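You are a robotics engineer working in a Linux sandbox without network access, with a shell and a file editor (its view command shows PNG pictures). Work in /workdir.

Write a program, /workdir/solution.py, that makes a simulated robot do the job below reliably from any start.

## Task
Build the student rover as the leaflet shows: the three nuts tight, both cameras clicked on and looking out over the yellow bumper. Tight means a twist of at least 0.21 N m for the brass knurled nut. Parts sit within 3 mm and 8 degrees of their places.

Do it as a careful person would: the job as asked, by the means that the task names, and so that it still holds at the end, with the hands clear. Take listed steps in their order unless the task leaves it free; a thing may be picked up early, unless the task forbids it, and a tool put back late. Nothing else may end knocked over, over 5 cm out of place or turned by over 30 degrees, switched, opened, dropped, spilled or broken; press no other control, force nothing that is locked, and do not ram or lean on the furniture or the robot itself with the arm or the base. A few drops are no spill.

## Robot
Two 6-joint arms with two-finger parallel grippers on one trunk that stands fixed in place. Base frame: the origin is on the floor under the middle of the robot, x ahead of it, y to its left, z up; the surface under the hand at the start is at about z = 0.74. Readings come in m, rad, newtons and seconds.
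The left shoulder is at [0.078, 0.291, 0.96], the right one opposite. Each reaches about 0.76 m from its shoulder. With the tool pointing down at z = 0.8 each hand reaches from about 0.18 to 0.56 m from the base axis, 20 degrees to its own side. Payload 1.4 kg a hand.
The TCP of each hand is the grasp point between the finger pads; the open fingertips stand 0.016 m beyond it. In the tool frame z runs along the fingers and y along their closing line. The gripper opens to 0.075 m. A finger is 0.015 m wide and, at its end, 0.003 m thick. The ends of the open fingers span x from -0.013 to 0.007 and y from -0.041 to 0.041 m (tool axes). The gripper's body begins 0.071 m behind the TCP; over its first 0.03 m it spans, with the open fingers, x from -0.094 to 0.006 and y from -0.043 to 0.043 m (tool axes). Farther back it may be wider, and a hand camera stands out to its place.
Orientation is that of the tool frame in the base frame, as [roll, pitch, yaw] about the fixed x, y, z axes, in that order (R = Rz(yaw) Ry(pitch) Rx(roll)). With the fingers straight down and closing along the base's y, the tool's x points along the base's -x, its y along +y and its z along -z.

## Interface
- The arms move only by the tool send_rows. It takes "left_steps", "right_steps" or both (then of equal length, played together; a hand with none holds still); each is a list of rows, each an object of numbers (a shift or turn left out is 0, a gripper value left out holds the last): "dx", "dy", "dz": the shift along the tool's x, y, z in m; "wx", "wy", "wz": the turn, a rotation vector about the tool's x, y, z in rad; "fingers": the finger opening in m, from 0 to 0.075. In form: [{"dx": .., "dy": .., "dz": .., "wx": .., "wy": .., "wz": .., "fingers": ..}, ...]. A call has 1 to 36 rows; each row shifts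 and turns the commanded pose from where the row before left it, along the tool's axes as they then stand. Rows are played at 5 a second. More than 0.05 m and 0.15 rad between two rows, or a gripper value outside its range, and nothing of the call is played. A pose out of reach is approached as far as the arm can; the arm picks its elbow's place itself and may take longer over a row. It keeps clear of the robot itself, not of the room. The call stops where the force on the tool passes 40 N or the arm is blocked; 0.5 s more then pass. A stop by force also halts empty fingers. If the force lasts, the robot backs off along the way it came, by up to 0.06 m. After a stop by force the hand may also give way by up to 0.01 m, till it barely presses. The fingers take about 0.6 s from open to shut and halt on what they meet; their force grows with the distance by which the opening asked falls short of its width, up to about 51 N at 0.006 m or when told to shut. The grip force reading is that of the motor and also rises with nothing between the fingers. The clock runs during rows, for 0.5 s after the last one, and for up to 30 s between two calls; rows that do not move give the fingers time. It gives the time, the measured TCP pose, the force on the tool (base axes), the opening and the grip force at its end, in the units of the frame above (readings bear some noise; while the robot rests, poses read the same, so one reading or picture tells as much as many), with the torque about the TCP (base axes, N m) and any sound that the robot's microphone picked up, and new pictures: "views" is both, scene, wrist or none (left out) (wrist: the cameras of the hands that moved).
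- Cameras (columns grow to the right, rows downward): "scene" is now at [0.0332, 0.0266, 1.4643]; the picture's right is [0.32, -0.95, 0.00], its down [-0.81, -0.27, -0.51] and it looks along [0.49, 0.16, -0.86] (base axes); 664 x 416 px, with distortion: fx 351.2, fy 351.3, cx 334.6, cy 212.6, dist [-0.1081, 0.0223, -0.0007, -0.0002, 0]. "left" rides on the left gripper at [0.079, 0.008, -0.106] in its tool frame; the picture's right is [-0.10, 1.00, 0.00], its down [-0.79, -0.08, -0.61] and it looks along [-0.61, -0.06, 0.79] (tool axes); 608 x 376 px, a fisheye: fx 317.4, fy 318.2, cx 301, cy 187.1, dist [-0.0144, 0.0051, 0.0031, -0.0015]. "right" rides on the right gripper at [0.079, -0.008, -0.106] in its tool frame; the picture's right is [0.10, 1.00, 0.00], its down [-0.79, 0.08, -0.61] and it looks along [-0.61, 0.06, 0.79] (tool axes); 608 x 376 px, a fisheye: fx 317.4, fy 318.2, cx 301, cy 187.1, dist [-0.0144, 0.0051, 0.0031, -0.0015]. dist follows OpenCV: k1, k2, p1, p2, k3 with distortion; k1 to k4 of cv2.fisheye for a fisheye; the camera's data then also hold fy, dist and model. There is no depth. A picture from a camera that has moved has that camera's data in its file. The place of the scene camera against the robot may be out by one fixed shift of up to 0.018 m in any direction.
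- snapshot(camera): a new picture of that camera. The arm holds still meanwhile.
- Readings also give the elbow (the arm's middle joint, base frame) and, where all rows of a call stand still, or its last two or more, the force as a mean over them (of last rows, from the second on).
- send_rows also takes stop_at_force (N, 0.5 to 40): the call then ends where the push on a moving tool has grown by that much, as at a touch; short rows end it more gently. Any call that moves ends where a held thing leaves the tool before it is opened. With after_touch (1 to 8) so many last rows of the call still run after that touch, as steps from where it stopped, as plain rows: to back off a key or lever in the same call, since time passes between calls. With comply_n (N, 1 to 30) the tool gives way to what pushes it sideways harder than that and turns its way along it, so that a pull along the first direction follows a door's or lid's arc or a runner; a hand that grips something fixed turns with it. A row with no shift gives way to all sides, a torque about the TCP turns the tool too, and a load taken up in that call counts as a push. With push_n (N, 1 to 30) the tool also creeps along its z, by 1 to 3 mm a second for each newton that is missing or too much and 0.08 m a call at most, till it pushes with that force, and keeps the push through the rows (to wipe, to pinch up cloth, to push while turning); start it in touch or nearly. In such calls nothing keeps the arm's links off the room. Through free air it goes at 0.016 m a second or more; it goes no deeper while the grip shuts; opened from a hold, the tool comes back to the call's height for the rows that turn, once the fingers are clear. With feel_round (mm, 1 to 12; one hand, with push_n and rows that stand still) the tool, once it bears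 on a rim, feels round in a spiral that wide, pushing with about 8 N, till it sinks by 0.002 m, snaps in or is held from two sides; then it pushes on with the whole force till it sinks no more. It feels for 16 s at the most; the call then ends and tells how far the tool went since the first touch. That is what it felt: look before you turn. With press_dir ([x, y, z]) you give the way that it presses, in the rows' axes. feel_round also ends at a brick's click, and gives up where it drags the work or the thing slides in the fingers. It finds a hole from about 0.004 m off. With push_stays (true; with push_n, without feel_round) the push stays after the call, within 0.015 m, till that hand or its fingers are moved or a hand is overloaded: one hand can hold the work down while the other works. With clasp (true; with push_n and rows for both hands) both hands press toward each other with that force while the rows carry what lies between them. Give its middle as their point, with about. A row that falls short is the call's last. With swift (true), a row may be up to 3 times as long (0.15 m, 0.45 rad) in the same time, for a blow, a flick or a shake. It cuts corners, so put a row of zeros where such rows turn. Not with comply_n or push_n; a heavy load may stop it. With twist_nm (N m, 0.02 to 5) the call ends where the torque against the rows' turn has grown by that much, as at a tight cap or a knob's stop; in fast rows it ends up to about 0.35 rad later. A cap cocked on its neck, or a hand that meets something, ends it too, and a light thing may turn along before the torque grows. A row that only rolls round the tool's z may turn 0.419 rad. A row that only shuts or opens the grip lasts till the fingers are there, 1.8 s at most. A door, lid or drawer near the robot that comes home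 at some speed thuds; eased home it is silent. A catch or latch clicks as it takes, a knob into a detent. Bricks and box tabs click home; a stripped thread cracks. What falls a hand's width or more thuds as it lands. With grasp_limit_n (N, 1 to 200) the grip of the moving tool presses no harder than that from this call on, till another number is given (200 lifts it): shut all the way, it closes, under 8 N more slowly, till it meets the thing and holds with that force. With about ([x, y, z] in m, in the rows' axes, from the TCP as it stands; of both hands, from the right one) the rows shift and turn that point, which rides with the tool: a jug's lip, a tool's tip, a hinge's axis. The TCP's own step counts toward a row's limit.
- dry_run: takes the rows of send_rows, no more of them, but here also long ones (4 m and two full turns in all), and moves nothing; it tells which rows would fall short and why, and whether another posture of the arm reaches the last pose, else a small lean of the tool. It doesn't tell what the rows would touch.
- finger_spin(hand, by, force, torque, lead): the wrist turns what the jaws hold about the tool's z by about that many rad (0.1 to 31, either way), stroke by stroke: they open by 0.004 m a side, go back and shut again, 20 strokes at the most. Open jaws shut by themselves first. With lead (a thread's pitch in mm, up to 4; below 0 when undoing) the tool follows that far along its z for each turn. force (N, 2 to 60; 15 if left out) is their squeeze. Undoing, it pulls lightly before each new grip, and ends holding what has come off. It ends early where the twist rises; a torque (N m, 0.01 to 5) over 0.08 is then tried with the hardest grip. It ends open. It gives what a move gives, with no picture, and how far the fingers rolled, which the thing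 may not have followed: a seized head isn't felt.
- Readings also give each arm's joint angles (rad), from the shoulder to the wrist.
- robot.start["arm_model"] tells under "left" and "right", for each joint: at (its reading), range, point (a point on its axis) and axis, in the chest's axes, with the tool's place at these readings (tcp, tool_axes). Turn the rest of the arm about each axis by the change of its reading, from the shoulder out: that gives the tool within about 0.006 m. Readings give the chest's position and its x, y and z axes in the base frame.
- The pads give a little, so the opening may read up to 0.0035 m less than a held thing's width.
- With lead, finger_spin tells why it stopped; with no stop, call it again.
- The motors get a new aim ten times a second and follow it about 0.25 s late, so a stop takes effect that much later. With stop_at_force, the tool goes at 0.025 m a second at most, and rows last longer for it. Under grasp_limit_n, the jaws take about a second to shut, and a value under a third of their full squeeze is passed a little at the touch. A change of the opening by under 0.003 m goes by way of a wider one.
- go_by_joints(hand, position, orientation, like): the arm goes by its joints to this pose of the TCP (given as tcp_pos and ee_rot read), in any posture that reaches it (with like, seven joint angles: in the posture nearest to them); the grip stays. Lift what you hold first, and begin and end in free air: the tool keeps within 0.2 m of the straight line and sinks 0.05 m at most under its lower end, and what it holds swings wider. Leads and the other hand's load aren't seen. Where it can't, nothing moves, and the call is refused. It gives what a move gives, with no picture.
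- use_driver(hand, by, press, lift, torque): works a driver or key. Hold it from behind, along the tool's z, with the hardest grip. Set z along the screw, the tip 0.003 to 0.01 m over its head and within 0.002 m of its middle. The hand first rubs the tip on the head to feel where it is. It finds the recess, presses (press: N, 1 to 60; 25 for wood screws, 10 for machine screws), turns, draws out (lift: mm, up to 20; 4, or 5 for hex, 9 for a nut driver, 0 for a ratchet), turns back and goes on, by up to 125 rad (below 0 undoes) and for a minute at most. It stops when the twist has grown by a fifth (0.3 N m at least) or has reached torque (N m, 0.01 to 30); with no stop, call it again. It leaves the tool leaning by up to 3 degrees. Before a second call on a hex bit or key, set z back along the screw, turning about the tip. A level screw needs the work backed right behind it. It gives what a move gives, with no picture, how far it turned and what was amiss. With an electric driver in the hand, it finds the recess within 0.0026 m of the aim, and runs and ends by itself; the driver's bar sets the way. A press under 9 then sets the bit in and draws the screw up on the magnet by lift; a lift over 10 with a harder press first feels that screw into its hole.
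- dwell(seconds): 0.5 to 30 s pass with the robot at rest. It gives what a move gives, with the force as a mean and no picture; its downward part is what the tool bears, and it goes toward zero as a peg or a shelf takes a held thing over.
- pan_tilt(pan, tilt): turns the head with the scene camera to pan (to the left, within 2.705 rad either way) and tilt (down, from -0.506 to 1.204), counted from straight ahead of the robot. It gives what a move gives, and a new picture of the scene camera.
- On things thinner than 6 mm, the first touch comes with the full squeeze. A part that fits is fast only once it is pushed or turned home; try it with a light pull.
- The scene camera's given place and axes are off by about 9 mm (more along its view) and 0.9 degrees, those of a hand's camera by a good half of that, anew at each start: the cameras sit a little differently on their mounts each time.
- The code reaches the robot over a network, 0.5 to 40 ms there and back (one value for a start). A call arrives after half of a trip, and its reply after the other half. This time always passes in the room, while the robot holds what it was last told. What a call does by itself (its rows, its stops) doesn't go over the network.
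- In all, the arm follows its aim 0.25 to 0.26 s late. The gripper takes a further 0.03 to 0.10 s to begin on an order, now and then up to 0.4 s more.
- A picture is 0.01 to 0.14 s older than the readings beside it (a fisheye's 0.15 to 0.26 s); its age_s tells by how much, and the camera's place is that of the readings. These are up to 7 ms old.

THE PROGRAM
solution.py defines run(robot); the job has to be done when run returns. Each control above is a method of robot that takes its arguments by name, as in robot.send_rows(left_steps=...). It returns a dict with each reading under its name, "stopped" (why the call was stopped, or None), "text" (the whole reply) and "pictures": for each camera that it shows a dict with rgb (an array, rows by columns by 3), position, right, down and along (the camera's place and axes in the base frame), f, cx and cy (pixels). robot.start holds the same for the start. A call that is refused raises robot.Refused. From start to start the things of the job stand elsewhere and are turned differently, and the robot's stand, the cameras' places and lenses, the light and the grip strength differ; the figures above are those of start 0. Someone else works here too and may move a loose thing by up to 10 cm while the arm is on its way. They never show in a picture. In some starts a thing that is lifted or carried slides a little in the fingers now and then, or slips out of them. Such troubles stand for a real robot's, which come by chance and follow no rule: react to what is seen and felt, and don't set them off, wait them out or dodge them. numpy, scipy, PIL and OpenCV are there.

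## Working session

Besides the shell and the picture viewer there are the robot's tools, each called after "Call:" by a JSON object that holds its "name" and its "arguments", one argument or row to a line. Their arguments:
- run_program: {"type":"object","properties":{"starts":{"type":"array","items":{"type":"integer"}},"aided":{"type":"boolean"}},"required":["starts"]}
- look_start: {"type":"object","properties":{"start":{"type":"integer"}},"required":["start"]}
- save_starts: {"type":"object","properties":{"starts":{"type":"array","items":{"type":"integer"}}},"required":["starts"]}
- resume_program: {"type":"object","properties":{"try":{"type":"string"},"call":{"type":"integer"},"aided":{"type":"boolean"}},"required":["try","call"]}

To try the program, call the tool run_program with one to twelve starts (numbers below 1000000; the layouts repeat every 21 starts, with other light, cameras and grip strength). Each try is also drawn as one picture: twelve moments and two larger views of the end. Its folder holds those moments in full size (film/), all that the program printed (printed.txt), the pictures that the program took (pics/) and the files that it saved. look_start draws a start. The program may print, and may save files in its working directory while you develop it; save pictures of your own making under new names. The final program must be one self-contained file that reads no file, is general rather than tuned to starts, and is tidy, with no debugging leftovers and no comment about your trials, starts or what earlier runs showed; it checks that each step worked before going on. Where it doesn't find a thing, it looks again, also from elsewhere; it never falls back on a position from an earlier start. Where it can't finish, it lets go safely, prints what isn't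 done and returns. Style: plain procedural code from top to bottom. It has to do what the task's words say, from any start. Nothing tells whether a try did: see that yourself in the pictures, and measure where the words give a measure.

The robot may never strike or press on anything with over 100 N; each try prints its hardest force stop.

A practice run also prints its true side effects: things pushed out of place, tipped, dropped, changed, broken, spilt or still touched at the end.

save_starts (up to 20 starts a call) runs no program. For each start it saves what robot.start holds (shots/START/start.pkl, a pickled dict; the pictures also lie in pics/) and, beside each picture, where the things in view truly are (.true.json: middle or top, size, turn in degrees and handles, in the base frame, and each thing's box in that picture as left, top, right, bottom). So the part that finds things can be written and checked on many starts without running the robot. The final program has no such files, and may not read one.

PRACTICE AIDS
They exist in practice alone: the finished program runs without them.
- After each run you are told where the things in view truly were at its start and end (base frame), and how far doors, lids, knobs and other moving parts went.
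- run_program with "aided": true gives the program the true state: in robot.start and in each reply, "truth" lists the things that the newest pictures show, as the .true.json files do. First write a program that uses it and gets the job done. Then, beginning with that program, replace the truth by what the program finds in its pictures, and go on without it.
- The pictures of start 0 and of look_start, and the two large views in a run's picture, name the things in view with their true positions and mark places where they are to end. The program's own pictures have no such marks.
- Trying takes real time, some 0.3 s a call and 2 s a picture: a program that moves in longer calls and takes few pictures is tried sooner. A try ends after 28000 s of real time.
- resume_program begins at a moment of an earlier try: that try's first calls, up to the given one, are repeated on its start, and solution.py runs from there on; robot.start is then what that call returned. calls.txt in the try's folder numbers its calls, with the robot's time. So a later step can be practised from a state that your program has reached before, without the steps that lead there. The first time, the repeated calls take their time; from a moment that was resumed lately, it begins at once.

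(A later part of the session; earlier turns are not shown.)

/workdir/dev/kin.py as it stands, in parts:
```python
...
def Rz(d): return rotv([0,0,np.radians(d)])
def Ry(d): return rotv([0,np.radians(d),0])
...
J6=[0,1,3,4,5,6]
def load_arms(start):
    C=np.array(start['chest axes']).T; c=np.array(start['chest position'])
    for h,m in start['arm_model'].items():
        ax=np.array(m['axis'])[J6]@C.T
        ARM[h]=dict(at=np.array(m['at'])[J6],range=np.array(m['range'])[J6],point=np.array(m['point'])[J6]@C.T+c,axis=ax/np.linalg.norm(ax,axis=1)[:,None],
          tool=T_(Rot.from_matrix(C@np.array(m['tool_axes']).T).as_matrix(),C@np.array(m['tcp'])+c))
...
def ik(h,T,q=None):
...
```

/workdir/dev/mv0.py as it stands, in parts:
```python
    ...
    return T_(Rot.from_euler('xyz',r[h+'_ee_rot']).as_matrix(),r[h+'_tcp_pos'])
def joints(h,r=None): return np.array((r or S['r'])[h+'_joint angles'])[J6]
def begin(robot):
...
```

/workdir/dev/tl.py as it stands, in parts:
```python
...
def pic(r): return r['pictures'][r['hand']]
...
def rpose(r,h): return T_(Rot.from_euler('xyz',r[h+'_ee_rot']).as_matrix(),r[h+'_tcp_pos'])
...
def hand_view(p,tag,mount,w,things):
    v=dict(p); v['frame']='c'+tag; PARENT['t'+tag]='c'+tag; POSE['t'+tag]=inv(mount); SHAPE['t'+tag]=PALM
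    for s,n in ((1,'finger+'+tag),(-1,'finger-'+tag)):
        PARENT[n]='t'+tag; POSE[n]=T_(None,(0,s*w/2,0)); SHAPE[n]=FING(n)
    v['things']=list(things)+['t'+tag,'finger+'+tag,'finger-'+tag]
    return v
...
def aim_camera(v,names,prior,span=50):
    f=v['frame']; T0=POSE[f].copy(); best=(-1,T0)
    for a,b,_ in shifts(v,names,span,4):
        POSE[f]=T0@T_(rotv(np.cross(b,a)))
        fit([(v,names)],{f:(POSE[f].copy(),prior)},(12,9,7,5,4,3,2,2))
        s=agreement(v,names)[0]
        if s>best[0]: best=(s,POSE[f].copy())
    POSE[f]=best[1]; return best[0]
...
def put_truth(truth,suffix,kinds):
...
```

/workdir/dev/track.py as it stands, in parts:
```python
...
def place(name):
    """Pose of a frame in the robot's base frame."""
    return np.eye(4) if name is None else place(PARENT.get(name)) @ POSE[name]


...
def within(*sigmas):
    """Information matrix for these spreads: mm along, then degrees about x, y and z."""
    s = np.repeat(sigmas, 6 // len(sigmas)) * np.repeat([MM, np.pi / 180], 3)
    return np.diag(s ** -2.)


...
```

```bash
cd /workdir; cat dev/pm.py dev/tl.py; cat /tmp/t.py; cat dev/dims.json
```

```text
# parametrised models for the dimension fit
D0=dict(
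base=dict(z0=5,zt=54,zs=49,rt=106,rb=107,zb=9,xr=58.5,xf=-29,yf=75,rr=4,rtip=3,ztip=165,ta=69,tb=37,tx=-10.5,ty=32,tz=66,tw=2,ba=50,b0=19,b1=39,br=110.3),
ply=dict(zt=6,o=-4.5,y1=31,x2=42,y2=66,x3=-6,x4=-44,y5=58,rh=4.5,ta=51,tb=77,tx=-10,tw=2.5,xr=58.5,xf=-29,yf=75),
top=dict(zt=6,o=-4.5,y1=31,x2=42,y2=66,x3=-6,x4=-44,y5=58,rh=4.5,ta=27,tb=93,tx=-43,tw=2.5,tz=14,xr=58.5,xf=-29,yf=75,kx=15,ky=40,kr=10,kh=4.5),
bar=dict(zt=14,hy=40,rh=4.5,rs=4),
white=dict(a=26,b=40,z0=11,z1=37,r=6,rf=10,rl=5.5,zl=24),
black=dict(a=25,b=90,z1=25,r=2.5,ly=30,lr=6,lz=12.5),
comp=dict(r=2.5,sx=0,sa=36,sb=3,sp=6.5,sy=0,pz=12,pa=13,pb=6,pp=17,py=4),
bat=dict(r=2.5),
nut=dict(r=13.5,rh=4.8),
rack=dict(a=84,b=190,r=6,zt=14,x=0,y=0),
short=dict(rh=4.5,r=8),long=dict(rh=4.5,r=8),
mast=dict(r=6.5,rp=4,zs=82,rt=3.2,zt=92))
def deck(d,tone):
    h=[(70,d['y1']),(d['x2'],d['y2']),(d['x3'],94),(d['x4'],94),(-70,d['y5'])]
    o=np.array(h+[(x,-y) for x,y in h[::-1]])-(d['o'],0)
    return [solid(prism(o,0,d['zt']),tone)]+[loop(level(circle(d['rh'],x,y),d['zt'])) for x,y in ((d['xr'],0),(d['xf'],d['yf']),(d['xf'],-d['yf']))]
def build(k,d):
    if k=='base':
        a=np.radians(np.linspace(-d['ba'],d['ba'],30)); arc=np.c_[-np.cos(a),np.sin(a)]*d['br']
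        return [solid(turned([(d['rb'],d['z0']),(110,d['zb']),(110,d['zs']),(d['rt'],d['zt'])],n=96),DARK,.5),loop(np.vstack([level(arc,d['b0']),level(arc[::-1],d['b1'])]),(.75,.55,-.35))]+\
          [solid(turned([(d['rr'],d['zt']),(d['rr'],d['ztip']),(d['rtip'],171)],x,y),ANY,.5) for x,y in ((d['xr'],0),(d['xf'],d['yf']),(d['xf'],-d['yf']))]+\
          sum([tray(d['ta'],d['tb'],d['tx'],s*d['ty'],d['zt'],d['tz'],d['tw']) for s in (1,-1)],[])
    if k=='ply': return deck(d,ANY)+tray(d['ta'],d['tb'],d['tx'],0,d['zt'],17,d['tw'],ANY)+[loop(level(oblong(d['ta']+2*d['tw'],d['tb']+2*d['tw'],d['tx']),d['zt']),DARK),loop(level(oblong(d['ta'],d['tb'],d['tx']),d['zt']),LIGHT)]
    if k=='top': return deck(d,DARK)+tray(d['ta'],d['tb'],d['tx'],0,d['zt'],d['tz'],d['tw'])+sum([[solid(prism(circle(d['kr'],d['kx'],s*d['ky']),d['zt'],20),weight=0),loop(level(circle(d['kr'],d['kx'],s*d['ky']),20),LIGHT),loop(level(circle(d['kh'],d['kx'],s*d['ky']),20),DARK)] for s in (1,-1)],[])
    if k=='bar': return [solid(prism(oblong(20,104,r=10),0,d['zt']),RED),solid(prism(circle(d['rs']),d['zt'],22),ANY,.3)]+[loop(level(circle(d['rh'],0,s*d['hy']),d['zt']),DARK) for s in (1,-1)]
    if k=='white': return [solid(rounded_box(d['a'],d['b'],d['z0'],d['z1'],d['r'])),solid(prism(circle(d['rf']),0,d['z0']),DARK),loop(front(circle(d['rl'],0,d['zl']),-d['a']/2),DARK)]
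    if k=='black': return [solid(rounded_box(d['a'],d['b'],0,d['z1'],d['r']),DARK)]+[loop(front(circle(d['lr'],s*d['ly'],d['lz']),-d['a']/2),LIGHT) for s in (1,-1)]
    if k=='comp': return [solid(rounded_box(48,74,0,28,d['r']))]+[loop(level(oblong(d['sa'],d['sb'],d['sx'],d['sy']+i*d['sp']),28),DARK,.5) for i in range(-4,5)]+[loop(front(oblong(d['pa'],d['pb'],d['py']+i*d['pp'],d['pz']),-24),DARK) for i in (-1,0,1)]
    if k=='bat': return [solid(rounded_box(66,34,0,30,d['r']),BLUE)]
    if k=='nut': return [solid(prism(circle(d['r']),0,16),YELLOW),loop(level(circle(d['rh']),16),DARK)]
    if k=='rack': return [solid(prism(oblong(d['a'],d['b'],d['x'],d['y'],d['r']),0,d['zt']),BLUE)]
    if k=='short': return [solid(prism(circle(d['r']),0,40),DARK),loop(level(circle(d['rh']),40),DARK)]
    if k=='long': return [solid(prism(circle(d['r']),0,55)),loop(level(circle(d['rh']),55),DARK)]
    if k=='mast': return [solid(prism(circle(d['r']),12,d['zs'])),solid(turned([(d['rt'],0),(d['rp'],2),(d['rp'],d['zt']),(d['rt'],94)]))]
D0['finger']=dict(xa=-39,xb=-6.5,zb=14.5,xt=6.5,yt=2.8,yk=7.2,zk=-8,ys=23,zs=-50,yu=24)
def finger(d,s):
    line=np.array([[d['xa'],0,-23.5],[d['xb'],0,d['zb']],[d['xt'],0,16],[d['xt'],d['yt'],16],[d['xt'],d['yk'],d['zk']],[d['xt'],d['ys'],d['zs']],[d['xt'],d['yu'],-64]])
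    tip=[[6,0,16],[6,3,16],[-5,0,16],[-5,3,16],[6,0,-66],[6,14,-66],[-64,0,-66],[-64,14,-66]]
    root=[[6,7,-8],[-20,7,-8],[6,23,-50],[-55,20,-50],[6,24,-65],[-94,20,-65],[6,0,-65],[-94,0,-65],[-20,0,-8]]
    return [loop(line*(1,s,1),DARK),solid(np.array(tip)*(1,s,1),weight=0),solid(np.array(root)*(1,s,1),weight=0)]
PALM=[solid(prism(oblong(100,86,-44),-102,-69),weight=0),solid(prism(circle(30,-44,0,12),-240,-100),weight=0)]
_b=build
def build(k,d):
    if k=='finger':
        c={s:finger(d,s)+[solid(prism(oblong(44,60,-44+s*28,-s*12),-74,-61),weight=0)] for s in (1,-1)}
        return lambda n:c[1 if '+' in n else -1]
    return _b(k,d)
exec(open('/workdir/dev/kin.py').read());exec(open('/workdir/dev/cam.py').read())
def mont(ims,n,out='/tmp/m.png',s=1):
    ims=[cv2.resize(np.ascontiguousarray(i),None,fx=s,fy=s,interpolation=cv2.INTER_CUBIC if s>1 else cv2.INTER_AREA) for i in ims]
    H=max(i.shape[0] for i in ims);W=max(i.shape[1] for i in ims)
    ims=[np.pad(i,((0,H-i.shape[0]),(0,W-i.shape[1]),(0,0))) for i in ims]
    while len(ims)%n: ims.append(ims[0]*0)
    cv2.imwrite(out,np.vstack([np.hstack(ims[i:i+n]) for i in range(0,len(ims),n)])[:,:,::-1])
def lab(im,t):
    im=np.ascontiguousarray(im).copy(); cv2.putText(im,str(t),(5,18),0,.6,(255,0,255),2); return im
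def pic(r): return r['pictures'][r['hand']]
def rect(p,Tc,To,z,half=.12,res=.0004,gam=.6):
    n=int(2*half/res); g=(np.arange(n)-(n-1)/2)*res
    X=np.stack([-g[:,None]+0*g[None],-g[None]+0*g[:,None],np.full((n,n),z)],-1)
    uv=project(p,tr(inv(Tc)@To,X)).astype(np.float32)
    im=cv2.remap(p['rgb'],uv[...,0],uv[...,1],cv2.INTER_CUBIC); im=(255*(im/255.)**gam).astype(np.uint8)
    for k in range(-int(half*100),int(half*100)+1):
        c=int(round((n-1)/2-k*.01/res))
        if k%2==0: cv2.putText(im,str(k*10),(c-10,12),0,.35,(255,0,0)); cv2.putText(im,str(k*10),(0,c+4),0,.35,(255,0,0))
        for j in range(-int(half*100),int(half*100)+1):
            d=int(round((n-1)/2-j*.01/res))
            if 0<=c<n and 0<=d<n: cv2.circle(im,(c,d),1 if k%2==0 and j%2==0 else 0,(0,255,0),-1)
    return im
from scipy.linalg import block_diag
for _f in ('shape','track','pm'): exec(open(f'/workdir/dev/{_f}.py').read())
def overlay(view,names,s=3,crop=True,gam=.7,flip=True,pad=15):
    im=cv2.resize((255*(view['rgb']/255.)**gam).astype(np.uint8),None,fx=s,fy=s,interpolation=cv2.INTER_CUBIC)
    E=edges(view,names)
    if E:
        w,c=match(view,E,2)
        for uv,ww,cc in zip(E['uv'],w,c):
            cv2.circle(im,tuple((((uv+.5)*s-.5)*16).round().astype(int)),12,(0,255,0) if cc>.2 and abs(ww)<.8 else (255,0,0),-1,cv2.LINE_AA,4)
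        if crop:
            a=np.maximum(E['uv'].min(0)-pad,0).astype(int)*s; b=(E['uv'].max(0)+pad).astype(int)*s
            im=im[a[1]:b[1],a[0]:b[0]]
    return im[::-1,::-1] if flip and view['model']=='fisheye' else im
def scat(series,title='',W=300,H=260,xl=None,yl=None):
    im=np.full((H,W,3),255,np.uint8); al=np.vstack([np.c_[x,y] for x,y in series])
    xl=xl or (al[:,0].min(),al[:,0].max()); yl=yl or (al[:,1].min(),al[:,1].max())
    f=lambda x,y:(int(10+(x-xl[0])/(xl[1]-xl[0]+1e-9)*(W-20)),int(H-20-(y-yl[0])/(yl[1]-yl[0]+1e-9)*(H-40)))
    cv2.line(im,f(xl[0],0),f(xl[1],0),(180,)*3);cv2.line(im,f(0,yl[0]),f(0,yl[1]),(180,)*3)
    for (x,y),c in zip(series,[(255,0,0),(0,0,255),(0,160,0),(200,120,0),(160,0,160),(0,160,160)]*5):
        for a,b in zip(x,y): cv2.circle(im,f(a,b),2,c,-1)
    cv2.putText(im,f'{title} x{xl[0]:.3g}..{xl[1]:.3g} y{yl[0]:.3g}..{yl[1]:.3g}',(2,12),0,.4,(0,0,0)); im[:,-1]=0; im[-1]=0
    return im
from scipy.spatial import cKDTree
np.set_printoptions(suppress=True,linewidth=200,precision=2)
def rpose(r,h): return T_(Rot.from_euler('xyz',r[h+'_ee_rot']).as_matrix(),r[h+'_tcp_pos'])
MOUNT={'left':T_(rotv(np.radians([-28.48,-31.4,91.76])),[.0794,.0081,-.1065]),'right':T_(rotv(np.radians([-30.6,-27.75,81.07])),[.0794,-.0081,-.1065])}
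def fit_dims(jobs,priors,D,kinds,builder,reaches,fixed=(),sig=3.,D00=None):
    """jobs: (view,names,setup); kinds: name->kind"""
    free=list(priors); par=[(k,p) for k in sorted(set(kinds.values())) for p in D[k] if (k,p) not in fixed]
    D00=D00 or {k:dict(D[k]) for k in D}
    def setk(k,sh):
        for n,kk in kinds.items():
            if kk==k: SHAPE[n]=sh(n) if callable(sh) else sh
    for reach in reaches:
        cur={k:builder(k,D[k]) for k in set(kinds.values())}
        for k in cur: setk(k,cur[k])
        alt={(k,p):builder(k,{**D[k],p:D[k][p]+.1}) for k,p in par}
        Js=[];ms=[];ws=[]
        for view,names,setup in jobs:
            if setup: setup()
            E=edges(view,names)
            if not E: continue
            wh,cl=match(view,E,reach); J=np.zeros((len(wh),len(par)))
            th=view['things']; view['things']=[]
            for c,(k,p) in enumerate(par):
                for n in names:
                    if kinds.get(n)!=k or not (E['owner']==n).any(): continue
                    setk(k,alt[k,p]); F=edges(view,[n],.7); setk(k,cur[k])
                    for b in np.unique(E['body'][E['owner']==n]):
                        m=(E['owner']==n)&(E['body']==b); f=F['body']==b
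                        if not f.any(): continue
                        a=alt[k,p](n) if callable(alt[k,p]) else alt[k,p]
                        if a[b]['points'].shape==SHAPE[n][b]['points'].shape and np.allclose(a[b]['points'],SHAPE[n][b]['points'],atol=1e-7,rtol=0): continue
                        i=cKDTree(np.c_[F['uv'][f],F['normal'][f]*3]).query(np.c_[E['uv'][m],E['normal'][m]*3])[1]
                        J[m,c]=np.clip(np.sum((F['uv'][f][i]-E['uv'][m])*E['normal'][m],1)/.1,-5,5)
            view['things']=th
            Js.append(np.c_[slopes(view,E,free),J]);ms.append(wh);ws.append(cl*E['weight'])
        J,miss,weight=np.vstack(Js),np.concatenate(ms),np.concatenate(ws)
        info=block_diag(*[priors[f][1] for f in free],np.eye(len(par))/sig**2)
        off=np.concatenate([twist(inv(priors[f][0])@POSE[f]) for f in free]+[[D[k][p]-D00[k][p] for k,p in par]])
        x=np.zeros(len(off))
        for scale in np.array([.6,.4,.25,.25])*reach:
            w=weight/(1+((miss-J@x)/scale)**2)**1.5
            H=J.T@(J*w[:,None])+info; x=np.linalg.solve(H,J.T@(w*miss)-info@off)
        for k,f in enumerate(free): POSE[f]=POSE[f]@untwist(x[6*k:6*k+6])
        for (k,p),v in zip(par,x[6*len(free):]): D[k][p]+=v
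    for k in cur: setk(k,builder(k,D[k]))
    print('rms',np.sqrt(np.average((miss-J@x)**2,weights=w)))
    return dict(zip(par,np.sqrt(np.diag(np.linalg.inv(H)))[6*len(free):]))
def hand_view(p,tag,mount,w,things):
    v=dict(p); v['frame']='c'+tag; PARENT['t'+tag]='c'+tag; POSE['t'+tag]=inv(mount); SHAPE['t'+tag]=PALM
    for s,n in ((1,'finger+'+tag),(-1,'finger-'+tag)):
        PARENT[n]='t'+tag; POSE[n]=T_(None,(0,s*w/2,0)); SHAPE[n]=FING(n)
    v['things']=list(things)+['t'+tag,'finger+'+tag,'finger-'+tag]
    return v
import os,json
if os.path.exists('/workdir/dev/dims.json'):
    for k,v in json.load(open('/workdir/dev/dims.json')).items(): D0[k].update({a:b for a,b in v.items() if a in D0[k]})
FING=build('finger',D0['finger'])
def aim_camera(v,names,prior,span=50):
    f=v['frame']; T0=POSE[f].copy(); best=(-1,T0)
    for a,b,_ in shifts(v,names,span,4):
        POSE[f]=T0@T_(rotv(np.cross(b,a)))
        fit([(v,names)],{f:(POSE[f].copy(),prior)},(12,9,7,5,4,3,2,2))
        s=agreement(v,names)[0]
        if s>best[0]: best=(s,POSE[f].copy())
    POSE[f]=best[1]; return best[0]
KIND={'round drive base':'base','blue battery pack':'bat','short black post':'short','long silver post':'long','plywood deck':'ply','mini computer':'comp','black top deck':'top','mast rod':'mast','red crossbar':'bar','brass knurled nut':'nut'}
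def put_truth(truth,suffix,kinds):
    out=[]
    for i,t in enumerate(truth):
        k=KIND.get(t['name'])
        if not k: print(t); continue
        n=f'{k}{i}{suffix}'; kinds[n]=k; out.append(n); SHAPE[n]=build(k,D0[k])
        POSE[n]=T_(Rz(t['yaw']+90),[*t['centre'][:2],t['foot_top_z'][0]])@T_(None,(D0[k]['o']*1e-3 if k in('ply','top') else 0,0,0))
    n='rack'+suffix; kinds[n]='rack'; SHAPE[n]=build('rack',D0['rack']); POSE[n]=T_(None,(.56,-.055,.74))
    return out+[n]
exec(open('dev/tl.py').read())
Ms=pickle.load(open('dev/mounts2.pkl','rb'));C4=pickle.load(open('dev/cams4.pkl','rb'))
L=pickle.load(open('runs/005_start4/log.pkl','rb'))
kinds={};names=put_truth(L[0]['truth'],'',kinds)
jobs=[];pri={}
t0=time.time()
for i in list(range(14,25))+[28,29,30,31,32,33,34,35,36,37,25,26,27]:
    r=L[i];v=hand_view(pic(r),str(i),Ms[4,'left'],.075,names); f=v['frame']
    T=rpose(r,'left'); a=np.degrees(np.arctan2(T[1,3]-.3,T[0,3]-.06)); T[:3,:3]=Rz(a)@Ry(-3.3)@Rz(-a)@T[:3,:3]
    POSE[f]=T@Ms[4,'left']
    s=aim_camera(v,names,within(8,2),40)
    d=place('t'+str(i)); T=rpose(r,'left')
    print(i,round(s,2),(d[:3,3]-T[:3,3])*1e3,np.degrees(logr(d[:3,:3]@T[:3,:3].T)))
    if s>.3: jobs.append((v,names,None)); pri[f]=(POSE[f].copy(),within(20,5))
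print(time.time()-t0)
for n in names:
    if kinds[n] in('base','ply','top','bar','bat','comp','nut'): pri[n]=(POSE[n].copy(),within(.3,.3,.001,.001,.001,.3))
sd=fit_dims(jobs,pri,D0,kinds,build,(8,6,5,4,3,3,2,2),fixed=[('ply','o'),('top','o')])
for k in D0:
    if k in kinds.values(): print(k,' '.join(f'{p}={v:.1f}({sd.get((k,p),0):.1f})' for p,v in D0[k].items()))
json.dump(D0,open('dev/dims1.json','w'))
mont([overlay(jobs[i][0],names,1.6,False) for i in (0,2,7,12)],2)
print(time.time()-t0)
{"base": {"z0": 5, "zt": 54, "zs": 49, "rt": 106, "rb": 107, "zb": 9, "xr": 58.5, "xf": -29, "yf": 75, "rr": 4, "rtip": 3, "ztip": 165, "ta": 69, "tb": 37, "tx": -10.5, "ty": 32, "tz": 66, "tw": 2, "ba": 50, "b0": 19, "b1": 39, "br": 110.3}, "ply": {"zt": 6, "o": -4.5, "y1": 31, "x2": 42, "y2": 66, "x3": -6, "x4": -44, "y5": 58, "rh": 4.5, "ta": 51, "tb": 77, "tx": -10, "tw": 2.5, "xr": 58.5, "xf": -29, "yf": 75}, "top": {"zt": 6, "o": -4.5, "y1": 31, "x2": 42, "y2": 66, "x3": -6, "x4": -44, "y5": 58, "rh": 4.5, "ta": 27, "tb": 93, "tx": -43, "tw": 2.5, "tz": 14, "xr": 58.5, "xf": -29, "yf": 75, "kx": 15, "ky": 40, "kr": 10, "kh": 4.5}, "bar": {"zt": 14, "hy": 40, "rh": 4.5, "rs": 4}, "white": {"a": 26, "b": 40, "z0": 11, "z1": 37, "r": 6, "rf": 10, "rl": 5.5, "zl": 24}, "black": {"a": 25, "b": 90, "z1": 25, "r": 2.5, "ly": 30, "lr": 6, "lz": 12.5}, "comp": {"r": 2.5, "sx": 0, "sa": 36, "sb": 3, "sp": 6.5, "sy": 0, "pz": 12, "pa": 13, "pb": 6, "pp": 17, "py": 4}, "bat": {"r": 2.5}, "nut": {"r": 13.5, "rh": 4.8}, "rack": {"a": 84, "b": 190, "r": 6, "zt": 14, "x": 0, "y": 0}, "short": {"rh": 4.5, "r": 8}, "long": {"rh": 4.5, "r": 8}, "mast": {"r": 6.5, "rp": 4, "zs": 82, "rt": 3.2, "zt": 92}, "finger": {"xa": -33.9286597275642, "xb": -6.0771881212774375, "zb": 16.00393384717487, "xt":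 6.5, "yt": 2.6880057674391473, "yk": 7.537923150341569, "zk": -10.92605670755754, "ys": 23.739835098580564, "zs": -49.733579281811615, "yu": 23.726298583487207}}
```

View /workdir/start0/pics/000_scene.png

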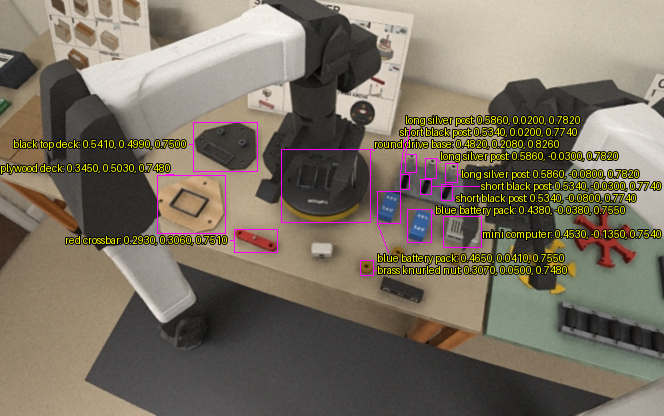

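```bash
cd /workdir; rm -f /tmp/m.png; sed -i 's/list(range(14,25))/list(range(14,23))+[24]/' /tmp/t.py; python3 /tmp/t.py
```

```text
14 0.57 [-2.19 -2.41  7.41] [-0.62 -3.21 -0.29]
15 0.62 [ 1.56 -2.61  4.1 ] [-0.29 -3.42 -0.23]
16 0.59 [ 3.65 -3.98  0.59] [-0.66 -3.26 -0.21]
17 0.58 [1.7  0.85 4.52] [ 0.51 -3.3  -0.01]
18 0.54 [0.73 1.28 6.87] [ 0.73 -3.25 -0.65]
19 0.61 [ 1.86 -1.62  5.71] [-0.6  -3.28 -0.53]
20 0.61 [-1.06 -4.51  5.11] [-1.27 -3.36 -0.5 ]
21 0.58 [ 2.51 -1.    1.76] [-0.51 -3.37 -0.41]
22 0.61 [ 0.13 -1.31  4.06] [-0.82 -3.34 -0.37]
24 0.58 [ 7.02  9.   12.08] [ 2.39 -5.61 -0.05]
28 0.58 [3.3  5.1  5.98] [ 2.   -4.47 -0.16]
29 0.51 [-9.05  7.07  0.86] [ 2.01 -3.27  0.39]
30 0.5 [-1.73  7.57 -2.9 ] [ 2.29 -3.5  -0.07]
31 0.53 [-6.64  6.54  1.8 ] [ 3.53 -3.8   0.43]
32 0.49 [-4.74  7.99  2.47] [ 2.31 -2.77  0.19]
33 0.47 [-11.32   9.39   7.83] [ 3.03 -2.6   0.71]
34 0.55 [-3.56  8.12  3.99] [ 2.04 -3.66  0.3 ]
35 0.56 [-8.07  6.83  4.56] [ 3.58 -3.84 -0.1 ]
36 0.5 [-4.31  8.9   2.98] [ 2.36 -3.3   0.25]
37 0.57 [ 2.   -1.14 -1.18] [-0.53 -4.18 -0.42]
25 0.51 [-7.81  2.7   0.64] [ 1.12 -1.48 -0.53]
26 0.29 [20.24 12.94 22.83] [ 1.39 -9.48  5.16]
27 0.45 [-1.85  3.41  2.76] [ 1.3  -2.81 -0.8 ]
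7.3720269203186035
rms 0.23564884126336133
base z0=4.0(0.6) zt=54.8(0.2) zs=51.3(0.2) rt=106.3(0.4) rb=106.0(0.8) zb=7.6(0.3) xr=58.1(0.2) xf=-29.8(0.1) yf=75.2(0.1) rr=3.8(0.1) rtip=3.7(0.1) ztip=165.0(3.0) ta=66.7(0.1) tb=34.9(0.1) tx=-12.1(0.1) ty=32.1(0.0) tz=65.6(0.1) tw=3.3(0.1) ba=51.9(0.4) b0=21.7(0.1) b1=44.9(0.1) br=110.7(0.1)
ply zt=6.1(0.1) o=-4.5(0.0) y1=31.5(0.2) x2=36.9(2.3) y2=60.1(1.9) x3=-2.7(0.2) x4=-46.0(0.1) y5=61.4(0.2) rh=4.9(0.1) ta=49.0(0.1) tb=74.8(0.1) tx=-7.5(0.0) tw=3.0(0.0) xr=58.1(0.2) xf=-29.9(0.1) yf=74.9(0.1)
top zt=5.9(0.1) o=-4.5(0.0) y1=31.8(0.3) x2=37.0(2.3) y2=60.2(1.9) x3=-2.7(0.3) x4=-46.0(0.1) y5=61.3(0.2) rh=4.6(0.1) ta=24.1(0.1) tb=88.6(0.2) tx=-43.6(0.1) tw=3.5(0.1) tz=11.5(0.1) xr=58.3(0.3) xf=-29.8(0.2) yf=75.0(0.2) kx=14.2(0.1) ky=40.0(0.1) kr=9.9(0.1) kh=4.1(0.1)
bar zt=13.5(0.1) hy=40.1(0.1) rh=4.4(0.1) rs=3.1(0.3)
comp r=3.7(0.3) sx=-0.0(0.4) sa=32.3(0.7) sb=3.4(0.3) sp=6.5(0.1) sy=-0.4(0.3) pz=19.0(0.4) pa=13.0(1.3) pb=6.9(0.7) pp=16.7(0.9) py=6.2(0.8)
bat r=3.8(0.1)
nut r=13.0(0.2) rh=4.2(0.3)
rack a=91.8(0.4) b=193.6(0.5) r=6.3(0.6) zt=14.1(0.4) x=0.3(0.2) y=-0.1(0.3)
short rh=7.5(0.2) r=7.5(0.1)
long rh=3.8(0.2) r=7.8(0.1)
mast r=6.3(0.1) rp=4.3(0.4) zs=80.4(1.2) rt=-1.3(1.1) zt=92.3(1.7)
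41.16810488700867
```

View /tmp/m.png

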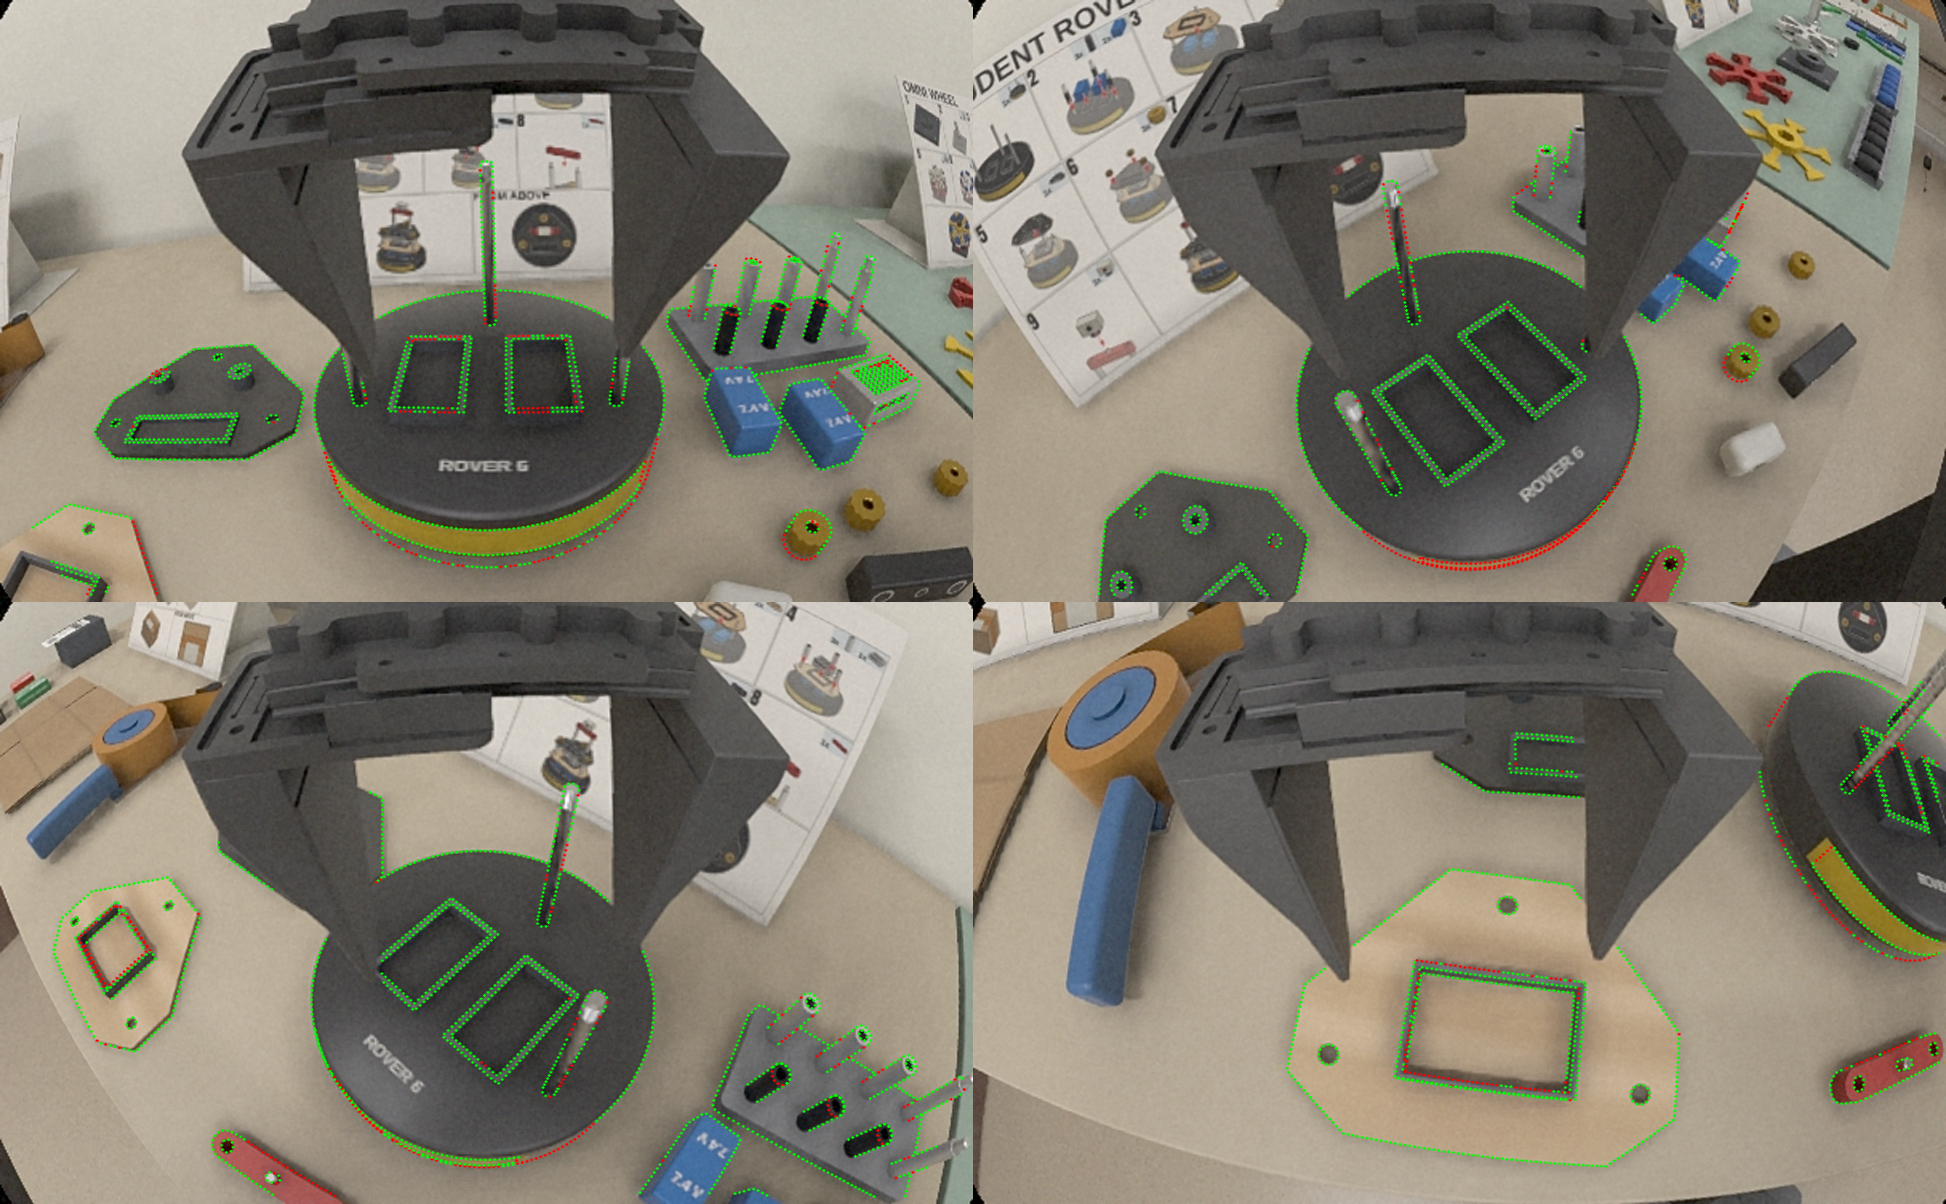

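```bash
cd /workdir; python3 - <<'E'
import json
D=json.load(open('dev/dims.json'))
D['base'].update(z0=4,zt=55,zs=51,rt=106,rb=106,zb=8,xr=58,xf=-30,yf=75,rr=3.9,rtip=3.3,ta=67,tb=35,tx=-12,ty=32,tz=65.6,tw=3.1,ba=52,b0=21.8,b1=45,br=110.7)
for k in('ply','top'): D[k].update(y1=31.6,x2=33.6,y2=62.8,x3=-2.7,x4=-46,y5=61.4,xr=58,xf=-30,yf=75)
D['ply'].update(rh=4.8,ta=49,tb=75,tx=-7.5,tw=3)
D['top'].update(rh=4.7,ta=25,tb=89,tx=-43.6,tw=3.1,tz=11.6,kx=14,kh=4.2)
D['bar'].update(zt=13.6,rh=4.4,rs=3.5)
D['comp'].update(r=3.7,sa=32,sb=3.4,pz=19,pb=7,pp=16.7,py=6)
D['bat'].update(r=3.8); D['rack'].update(a=92,b=194); D['short'].update(r=7.8,rh=4.4); D['long'].update(r=7.8,rh=4.2); D['mast'].update(r=6.3)
json.dump(D,open('dev/dims.json','w'))
E
cat > /tmp/t.py <<'E'
exec(open('dev/tl.py').read())
Ms=pickle.load(open('dev/mounts2.pkl','rb'))
OUT={}
for st,fn in [(4,'runs/005_start4/log.pkl')]+[(s,f'runs/006_start{s}/log.pkl') for s in (0,1,3,6)]:
    L=pickle.load(open(fn,'rb')); S0=pickle.load(open(f'shots/{st}/start.pkl','rb')); load_arms(S0)
    POSE.clear();PARENT.clear();SHAPE.clear()
    kinds={};names=put_truth(L[0]['truth'],'',kinds)
    for i,r in enumerate(L):
        if 'hand' not in r or not r.get('pictures') or r['hand'] not in r['pictures']: continue
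        if r['tag']=='fing' or (st==4 and (i<14 or i>91)): continue
        h=r['hand']; v=hand_view(pic(r),str(i),Ms[st,h],r[h+'_width'],names); f=v['frame']
        T=rpose(r,h); a=np.degrees(np.arctan2(T[1,3]-(.3 if h=='left' else -.3),T[0,3]-.06)); T[:3,:3]=Rz(a)@Ry(-2)@Rz(-a)@T[:3,:3]
        POSE[f]=T@Ms[st,h]
        s=aim_camera(v,names,within(8,2),50)
        d=place('t'+str(i)); T=rpose(r,h)
        C=fit([(v,names)],{f:(POSE[f].copy(),within(20,5))},(2,))
        q=np.array(r[h+'_joint angles'])[J6]; q=ik(h,T,q)[0]; q2=ik(h,d,q)[0]
        if s>.42 and np.sqrt(np.diag(C))[:3].max()<.0007:
            OUT.setdefault((st,h),[]).append((i,q,d,C,ik(h,r['cmd'],q)[0]))
            print(st,h[0],i,round(s,2),q,np.round((q2-q)*1e3))
pickle.dump(OUT,open('dev/armerr.pkl','wb'))
E
python3 /tmp/t.py
```

```text
4 l 14 0.79 [0.25 0.04 2.07 0.71 1.65 0.23] [ 10. -64.  49. -44.   4.   3.]
4 l 15 0.82 [0.21 0.33 1.59 1.13 1.6  0.21] [ 10. -66.  72. -76.   8.   6.]
4 l 16 0.73 [ 0.16  0.64  1.09  1.48  1.61 -0.52] [   8.  -75.  106. -101.   -2.    8.]
4 l 17 0.68 [-0.02  0.52  1.38  1.21  1.42 -1.23] [  1. -69.  89. -85.   7.   5.]
4 l 18 0.75 [-0.05  0.17  1.93  0.81  1.35 -0.74] [ -2. -67.  62. -60.   3. -11.]
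4 l 19 0.82 [0.21 0.21 1.77 0.98 1.6  0.2 ] [  5. -62.  58. -64.   1.  -3.]
4 l 20 0.81 [0.39 0.24 1.78 0.97 1.77 0.89] [ 14. -59.  57. -60.   3.   5.]
4 l 21 0.78 [0.2  0.59 1.17 1.42 1.52 0.9 ] [  8. -74.  99. -96.   9.   1.]
4 l 22 0.73 [0.27 0.59 1.18 1.36 1.56 1.48] [  5. -71.  95. -88.   3.  -2.]
4 l 24 0.84 [-0.33  1.06  0.61  1.45  1.57 -0.14] [ -15. -141.  208. -178.   -1.  -15.]
4 l 25 0.7 [-0.34  0.81  1.48  0.58  1.46 -0.32] [ -9. -63. 119. -95.   5. -11.]
4 l 27 0.77 [-0.31  0.97  1.11  0.93  1.6   0.19] [  -8.  -80.  141. -124.   -4.  -23.]
4 l 28 0.84 [-0.32  1.04  0.63  1.43  1.58 -0.14] [  -9. -138.  228. -179.    1.  -12.]
4 l 29 0.79 [-0.64  0.36  1.86  0.96  1.58 -0.45] [-25. -50.  57. -61.   2. -26.]
4 l 30 0.8 [-0.53  0.85  1.22  1.39  1.68 -0.34] [ -22.  -61.  102. -116.   -1.  -24.]
4 l 31 0.77 [-0.53  0.92  1.22  1.31  1.68 -0.33] [ -21.  -63.  103. -112.    3.  -21.]
4 l 32 0.77 [-0.58  0.62  1.79  0.76  1.58 -0.4 ] [-20. -49.  66. -77.   6. -19.]
4 l 33 0.68 [-0.71  0.33  2.22  0.34  1.36 -0.67] [-33. -50.  51. -57.  -2. -32.]
4 l 34 0.76 [-0.56  0.48  1.9   0.75  1.56 -1.06] [-26. -54.  63. -78.  -5. -23.]
4 l 35 0.81 [-0.63  0.4   2.06  0.53  1.55 -0.12] [-24. -51.  55. -66.  -1. -32.]
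4 l 36 0.79 [-0.63  0.36  1.85  0.95  1.56 -0.45] [-24. -53.  53. -69.  -1. -25.]
4 l 37 0.78 [0.15 0.18 2.22 0.91 1.55 0.14] [  6. -60.  52. -65.   2.  -1.]
4 l 38 0.78 [0.13 0.85 1.62 1.22 1.51 0.12] [   5.  -53.   83. -102.   -1.   -3.]
4 l 39 0.65 [0.14 0.58 2.04 0.74 1.54 0.14] [  3. -50.  66. -84.  -1.   1.]
4 l 40 0.5 [ 0.26  0.56  2.06  0.7   1.59 -0.24] [  4. -45.  64. -93.  -5.   3.]
4 l 41 0.55 [ 0.39  0.46  2.19  0.63  1.69 -0.8 ] [ 18. -45.  54. -74.  -5.  23.]
4 l 42 0.59 [ 0.1   0.18  2.49  0.37  1.35 -1.1 ] [ 11. -61.  55. -62.  11.  10.]
4 l 43 0.76 [ 0.19  0.19  2.23  0.88  1.62 -0.34] [ 11. -57.  51. -68.  -2.   6.]
4 l 44 0.66 [0.59 0.38 1.95 0.95 1.49 0.57] [ 21. -46.  48. -77.   3.  15.]
4 l 45 0.56 [0.47 0.95 1.38 1.2  1.39 0.44] [ 13. -46.  71. -87.  -7.  -2.]
4 l 46 0.64 [0.55 0.64 1.83 0.75 1.53 0.55] [ 17. -43.  60. -79.   1.  13.]
4 l 47 0.66 [0.64 0.65 1.77 0.79 1.61 0.16] [ 19. -44.  59. -88.  -1.  23.]
4 l 48 0.77 [ 0.77  0.64  1.81  0.79  1.72 -0.41] [ 24. -35.  45. -72.  -4.  29.]
4 l 49 0.71 [ 0.64  0.26  2.34  0.26  1.51 -0.57] [ 34. -47.  45. -64.  17.  27.]
4 l 50 0.69 [0.67 0.31 2.   0.91 1.61 0.15] [ 27. -46.  45. -72.  -2.  17.]
4 l 51 0.66 [0.92 0.49 1.75 0.94 1.54 0.92] [ 26. -32.  36. -72.   8.  21.]
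4 l 55 0.82 [ 0.99  0.86  1.38  1.    1.7  -0.2 ] [ 23. -28.  39. -72.  -5.  29.]
4 l 56 0.77 [ 0.94  0.46  2.07  0.32  1.6  -0.29] [ 36. -32.  33. -54.  16.  29.]
4 l 58 0.66 [0.74 0.54 1.68 0.99 1.55 0.73] [ 27. -41.  51. -75.   8.  18.]
4 l 59 0.6 [0.65 0.81 1.48 0.91 1.55 0.66] [ 20. -48.  75. -93.   5.  16.]
4 l 60 0.69 [0.72 0.88 1.35 1.   1.6  0.22] [ 17. -42.  66. -89.   1.  24.]
4 l 61 0.72 [ 0.83  0.87  1.37  1.    1.71 -0.35] [ 20. -35.  52. -75.  -4.  25.]
4 l 62 0.75 [ 0.74  0.47  2.03  0.34  1.54 -0.48] [ 31. -37.  43. -59.  18.  24.]
4 l 63 0.76 [0.75 0.54 1.65 1.03 1.61 0.23] [ 27. -39.  48. -77.   2.  19.]
4 r 66 0.7 [0.44 0.86 1.14 1.31 1.57 0.09] [ -35.   67. -110.   95.  -37.  -26.]
4 r 67 0.73 [0.43 0.93 1.18 1.01 1.57 0.42] [ -31.   60. -105.  107.  -40.  -32.]
4 r 68 0.45 [ 0.45  0.65  1.72  0.54  1.57 -0.05] [ -33.   67. -120.  147.  -25.  -34.]
4 r 69 0.51 [ 0.51  0.91  1.25  0.97  1.56 -0.7 ] [ -38.   92. -165.  155.  -40.  -26.]
4 r 70 0.48 [ 0.45  0.9   1.13  1.31  1.58 -0.09] [ -29.   94. -155.  117.  -38.  -37.]
4 r 71 0.62 [0.61 0.98 0.9  1.42 1.54 0.25] [ -39.   76. -125.  103.  -35.  -34.]
4 r 72 0.59 [0.61 1.04 0.98 1.1  1.56 0.59] [ -35.   64. -104.  101.  -40.  -38.]
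4 r 73 0.44 [0.64 0.74 1.57 0.62 1.59 0.14] [-39.  44. -56.  75. -39. -21.]
4 r 75 0.52 [0.63 1.04 0.86 1.43 1.57 0.09] [ -34.   85. -139.  114.  -33.  -34.]
4 r 82 0.63 [0.96 1.06 0.77 1.44 1.49 0.6 ] [ -45.   67. -100.   90.  -27.  -39.]
4 r 84 0.44 [1.02 0.83 1.45 0.67 1.68 0.5 ] [-40.   5.  61. -46. -22. -32.]
4 r 85 0.47 [ 1.01  1.19  0.73  1.21  1.58 -0.2 ] [ -43.   72. -115.  111.  -36.  -36.]
4 r 86 0.52 [0.98 1.14 0.69 1.48 1.51 0.43] [-38.  11.  10.  23. -29. -36.]
4 r 87 0.56 [0.47 1.16 0.52 1.3  1.64 0.46] [ -28.  151. -237.  185.  -37.  -23.]
4 r 88 0.5 [ 0.41  0.87  1.19  0.79  1.49 -0.27] [ -27.   66. -124.  114.  -41.  -20.]
4 r 89 0.51 [ 0.34  0.68  1.35  0.78  1.56 -0.03] [ -23.   67. -111.  118.  -41.  -25.]
4 r 90 0.44 [ 0.31  0.57  1.72  0.29  1.46 -0.17] [-17.  30. -26.  49. -25. -22.]
4 r 91 0.44 [ 0.25  0.67  1.43  0.64  1.23 -0.71] [ -14.   99. -185.  178.  -34.  -10.]Traceback (most recent call last):
  File "/tmp/t.py", line 11, in <module>
    h=r['hand']; v=hand_view(pic(r),str(i),Ms[st,h],r[h+'_width'],names); f=v['frame']
                                           ~~^^^^^^
KeyError: (0, 'scene')
```

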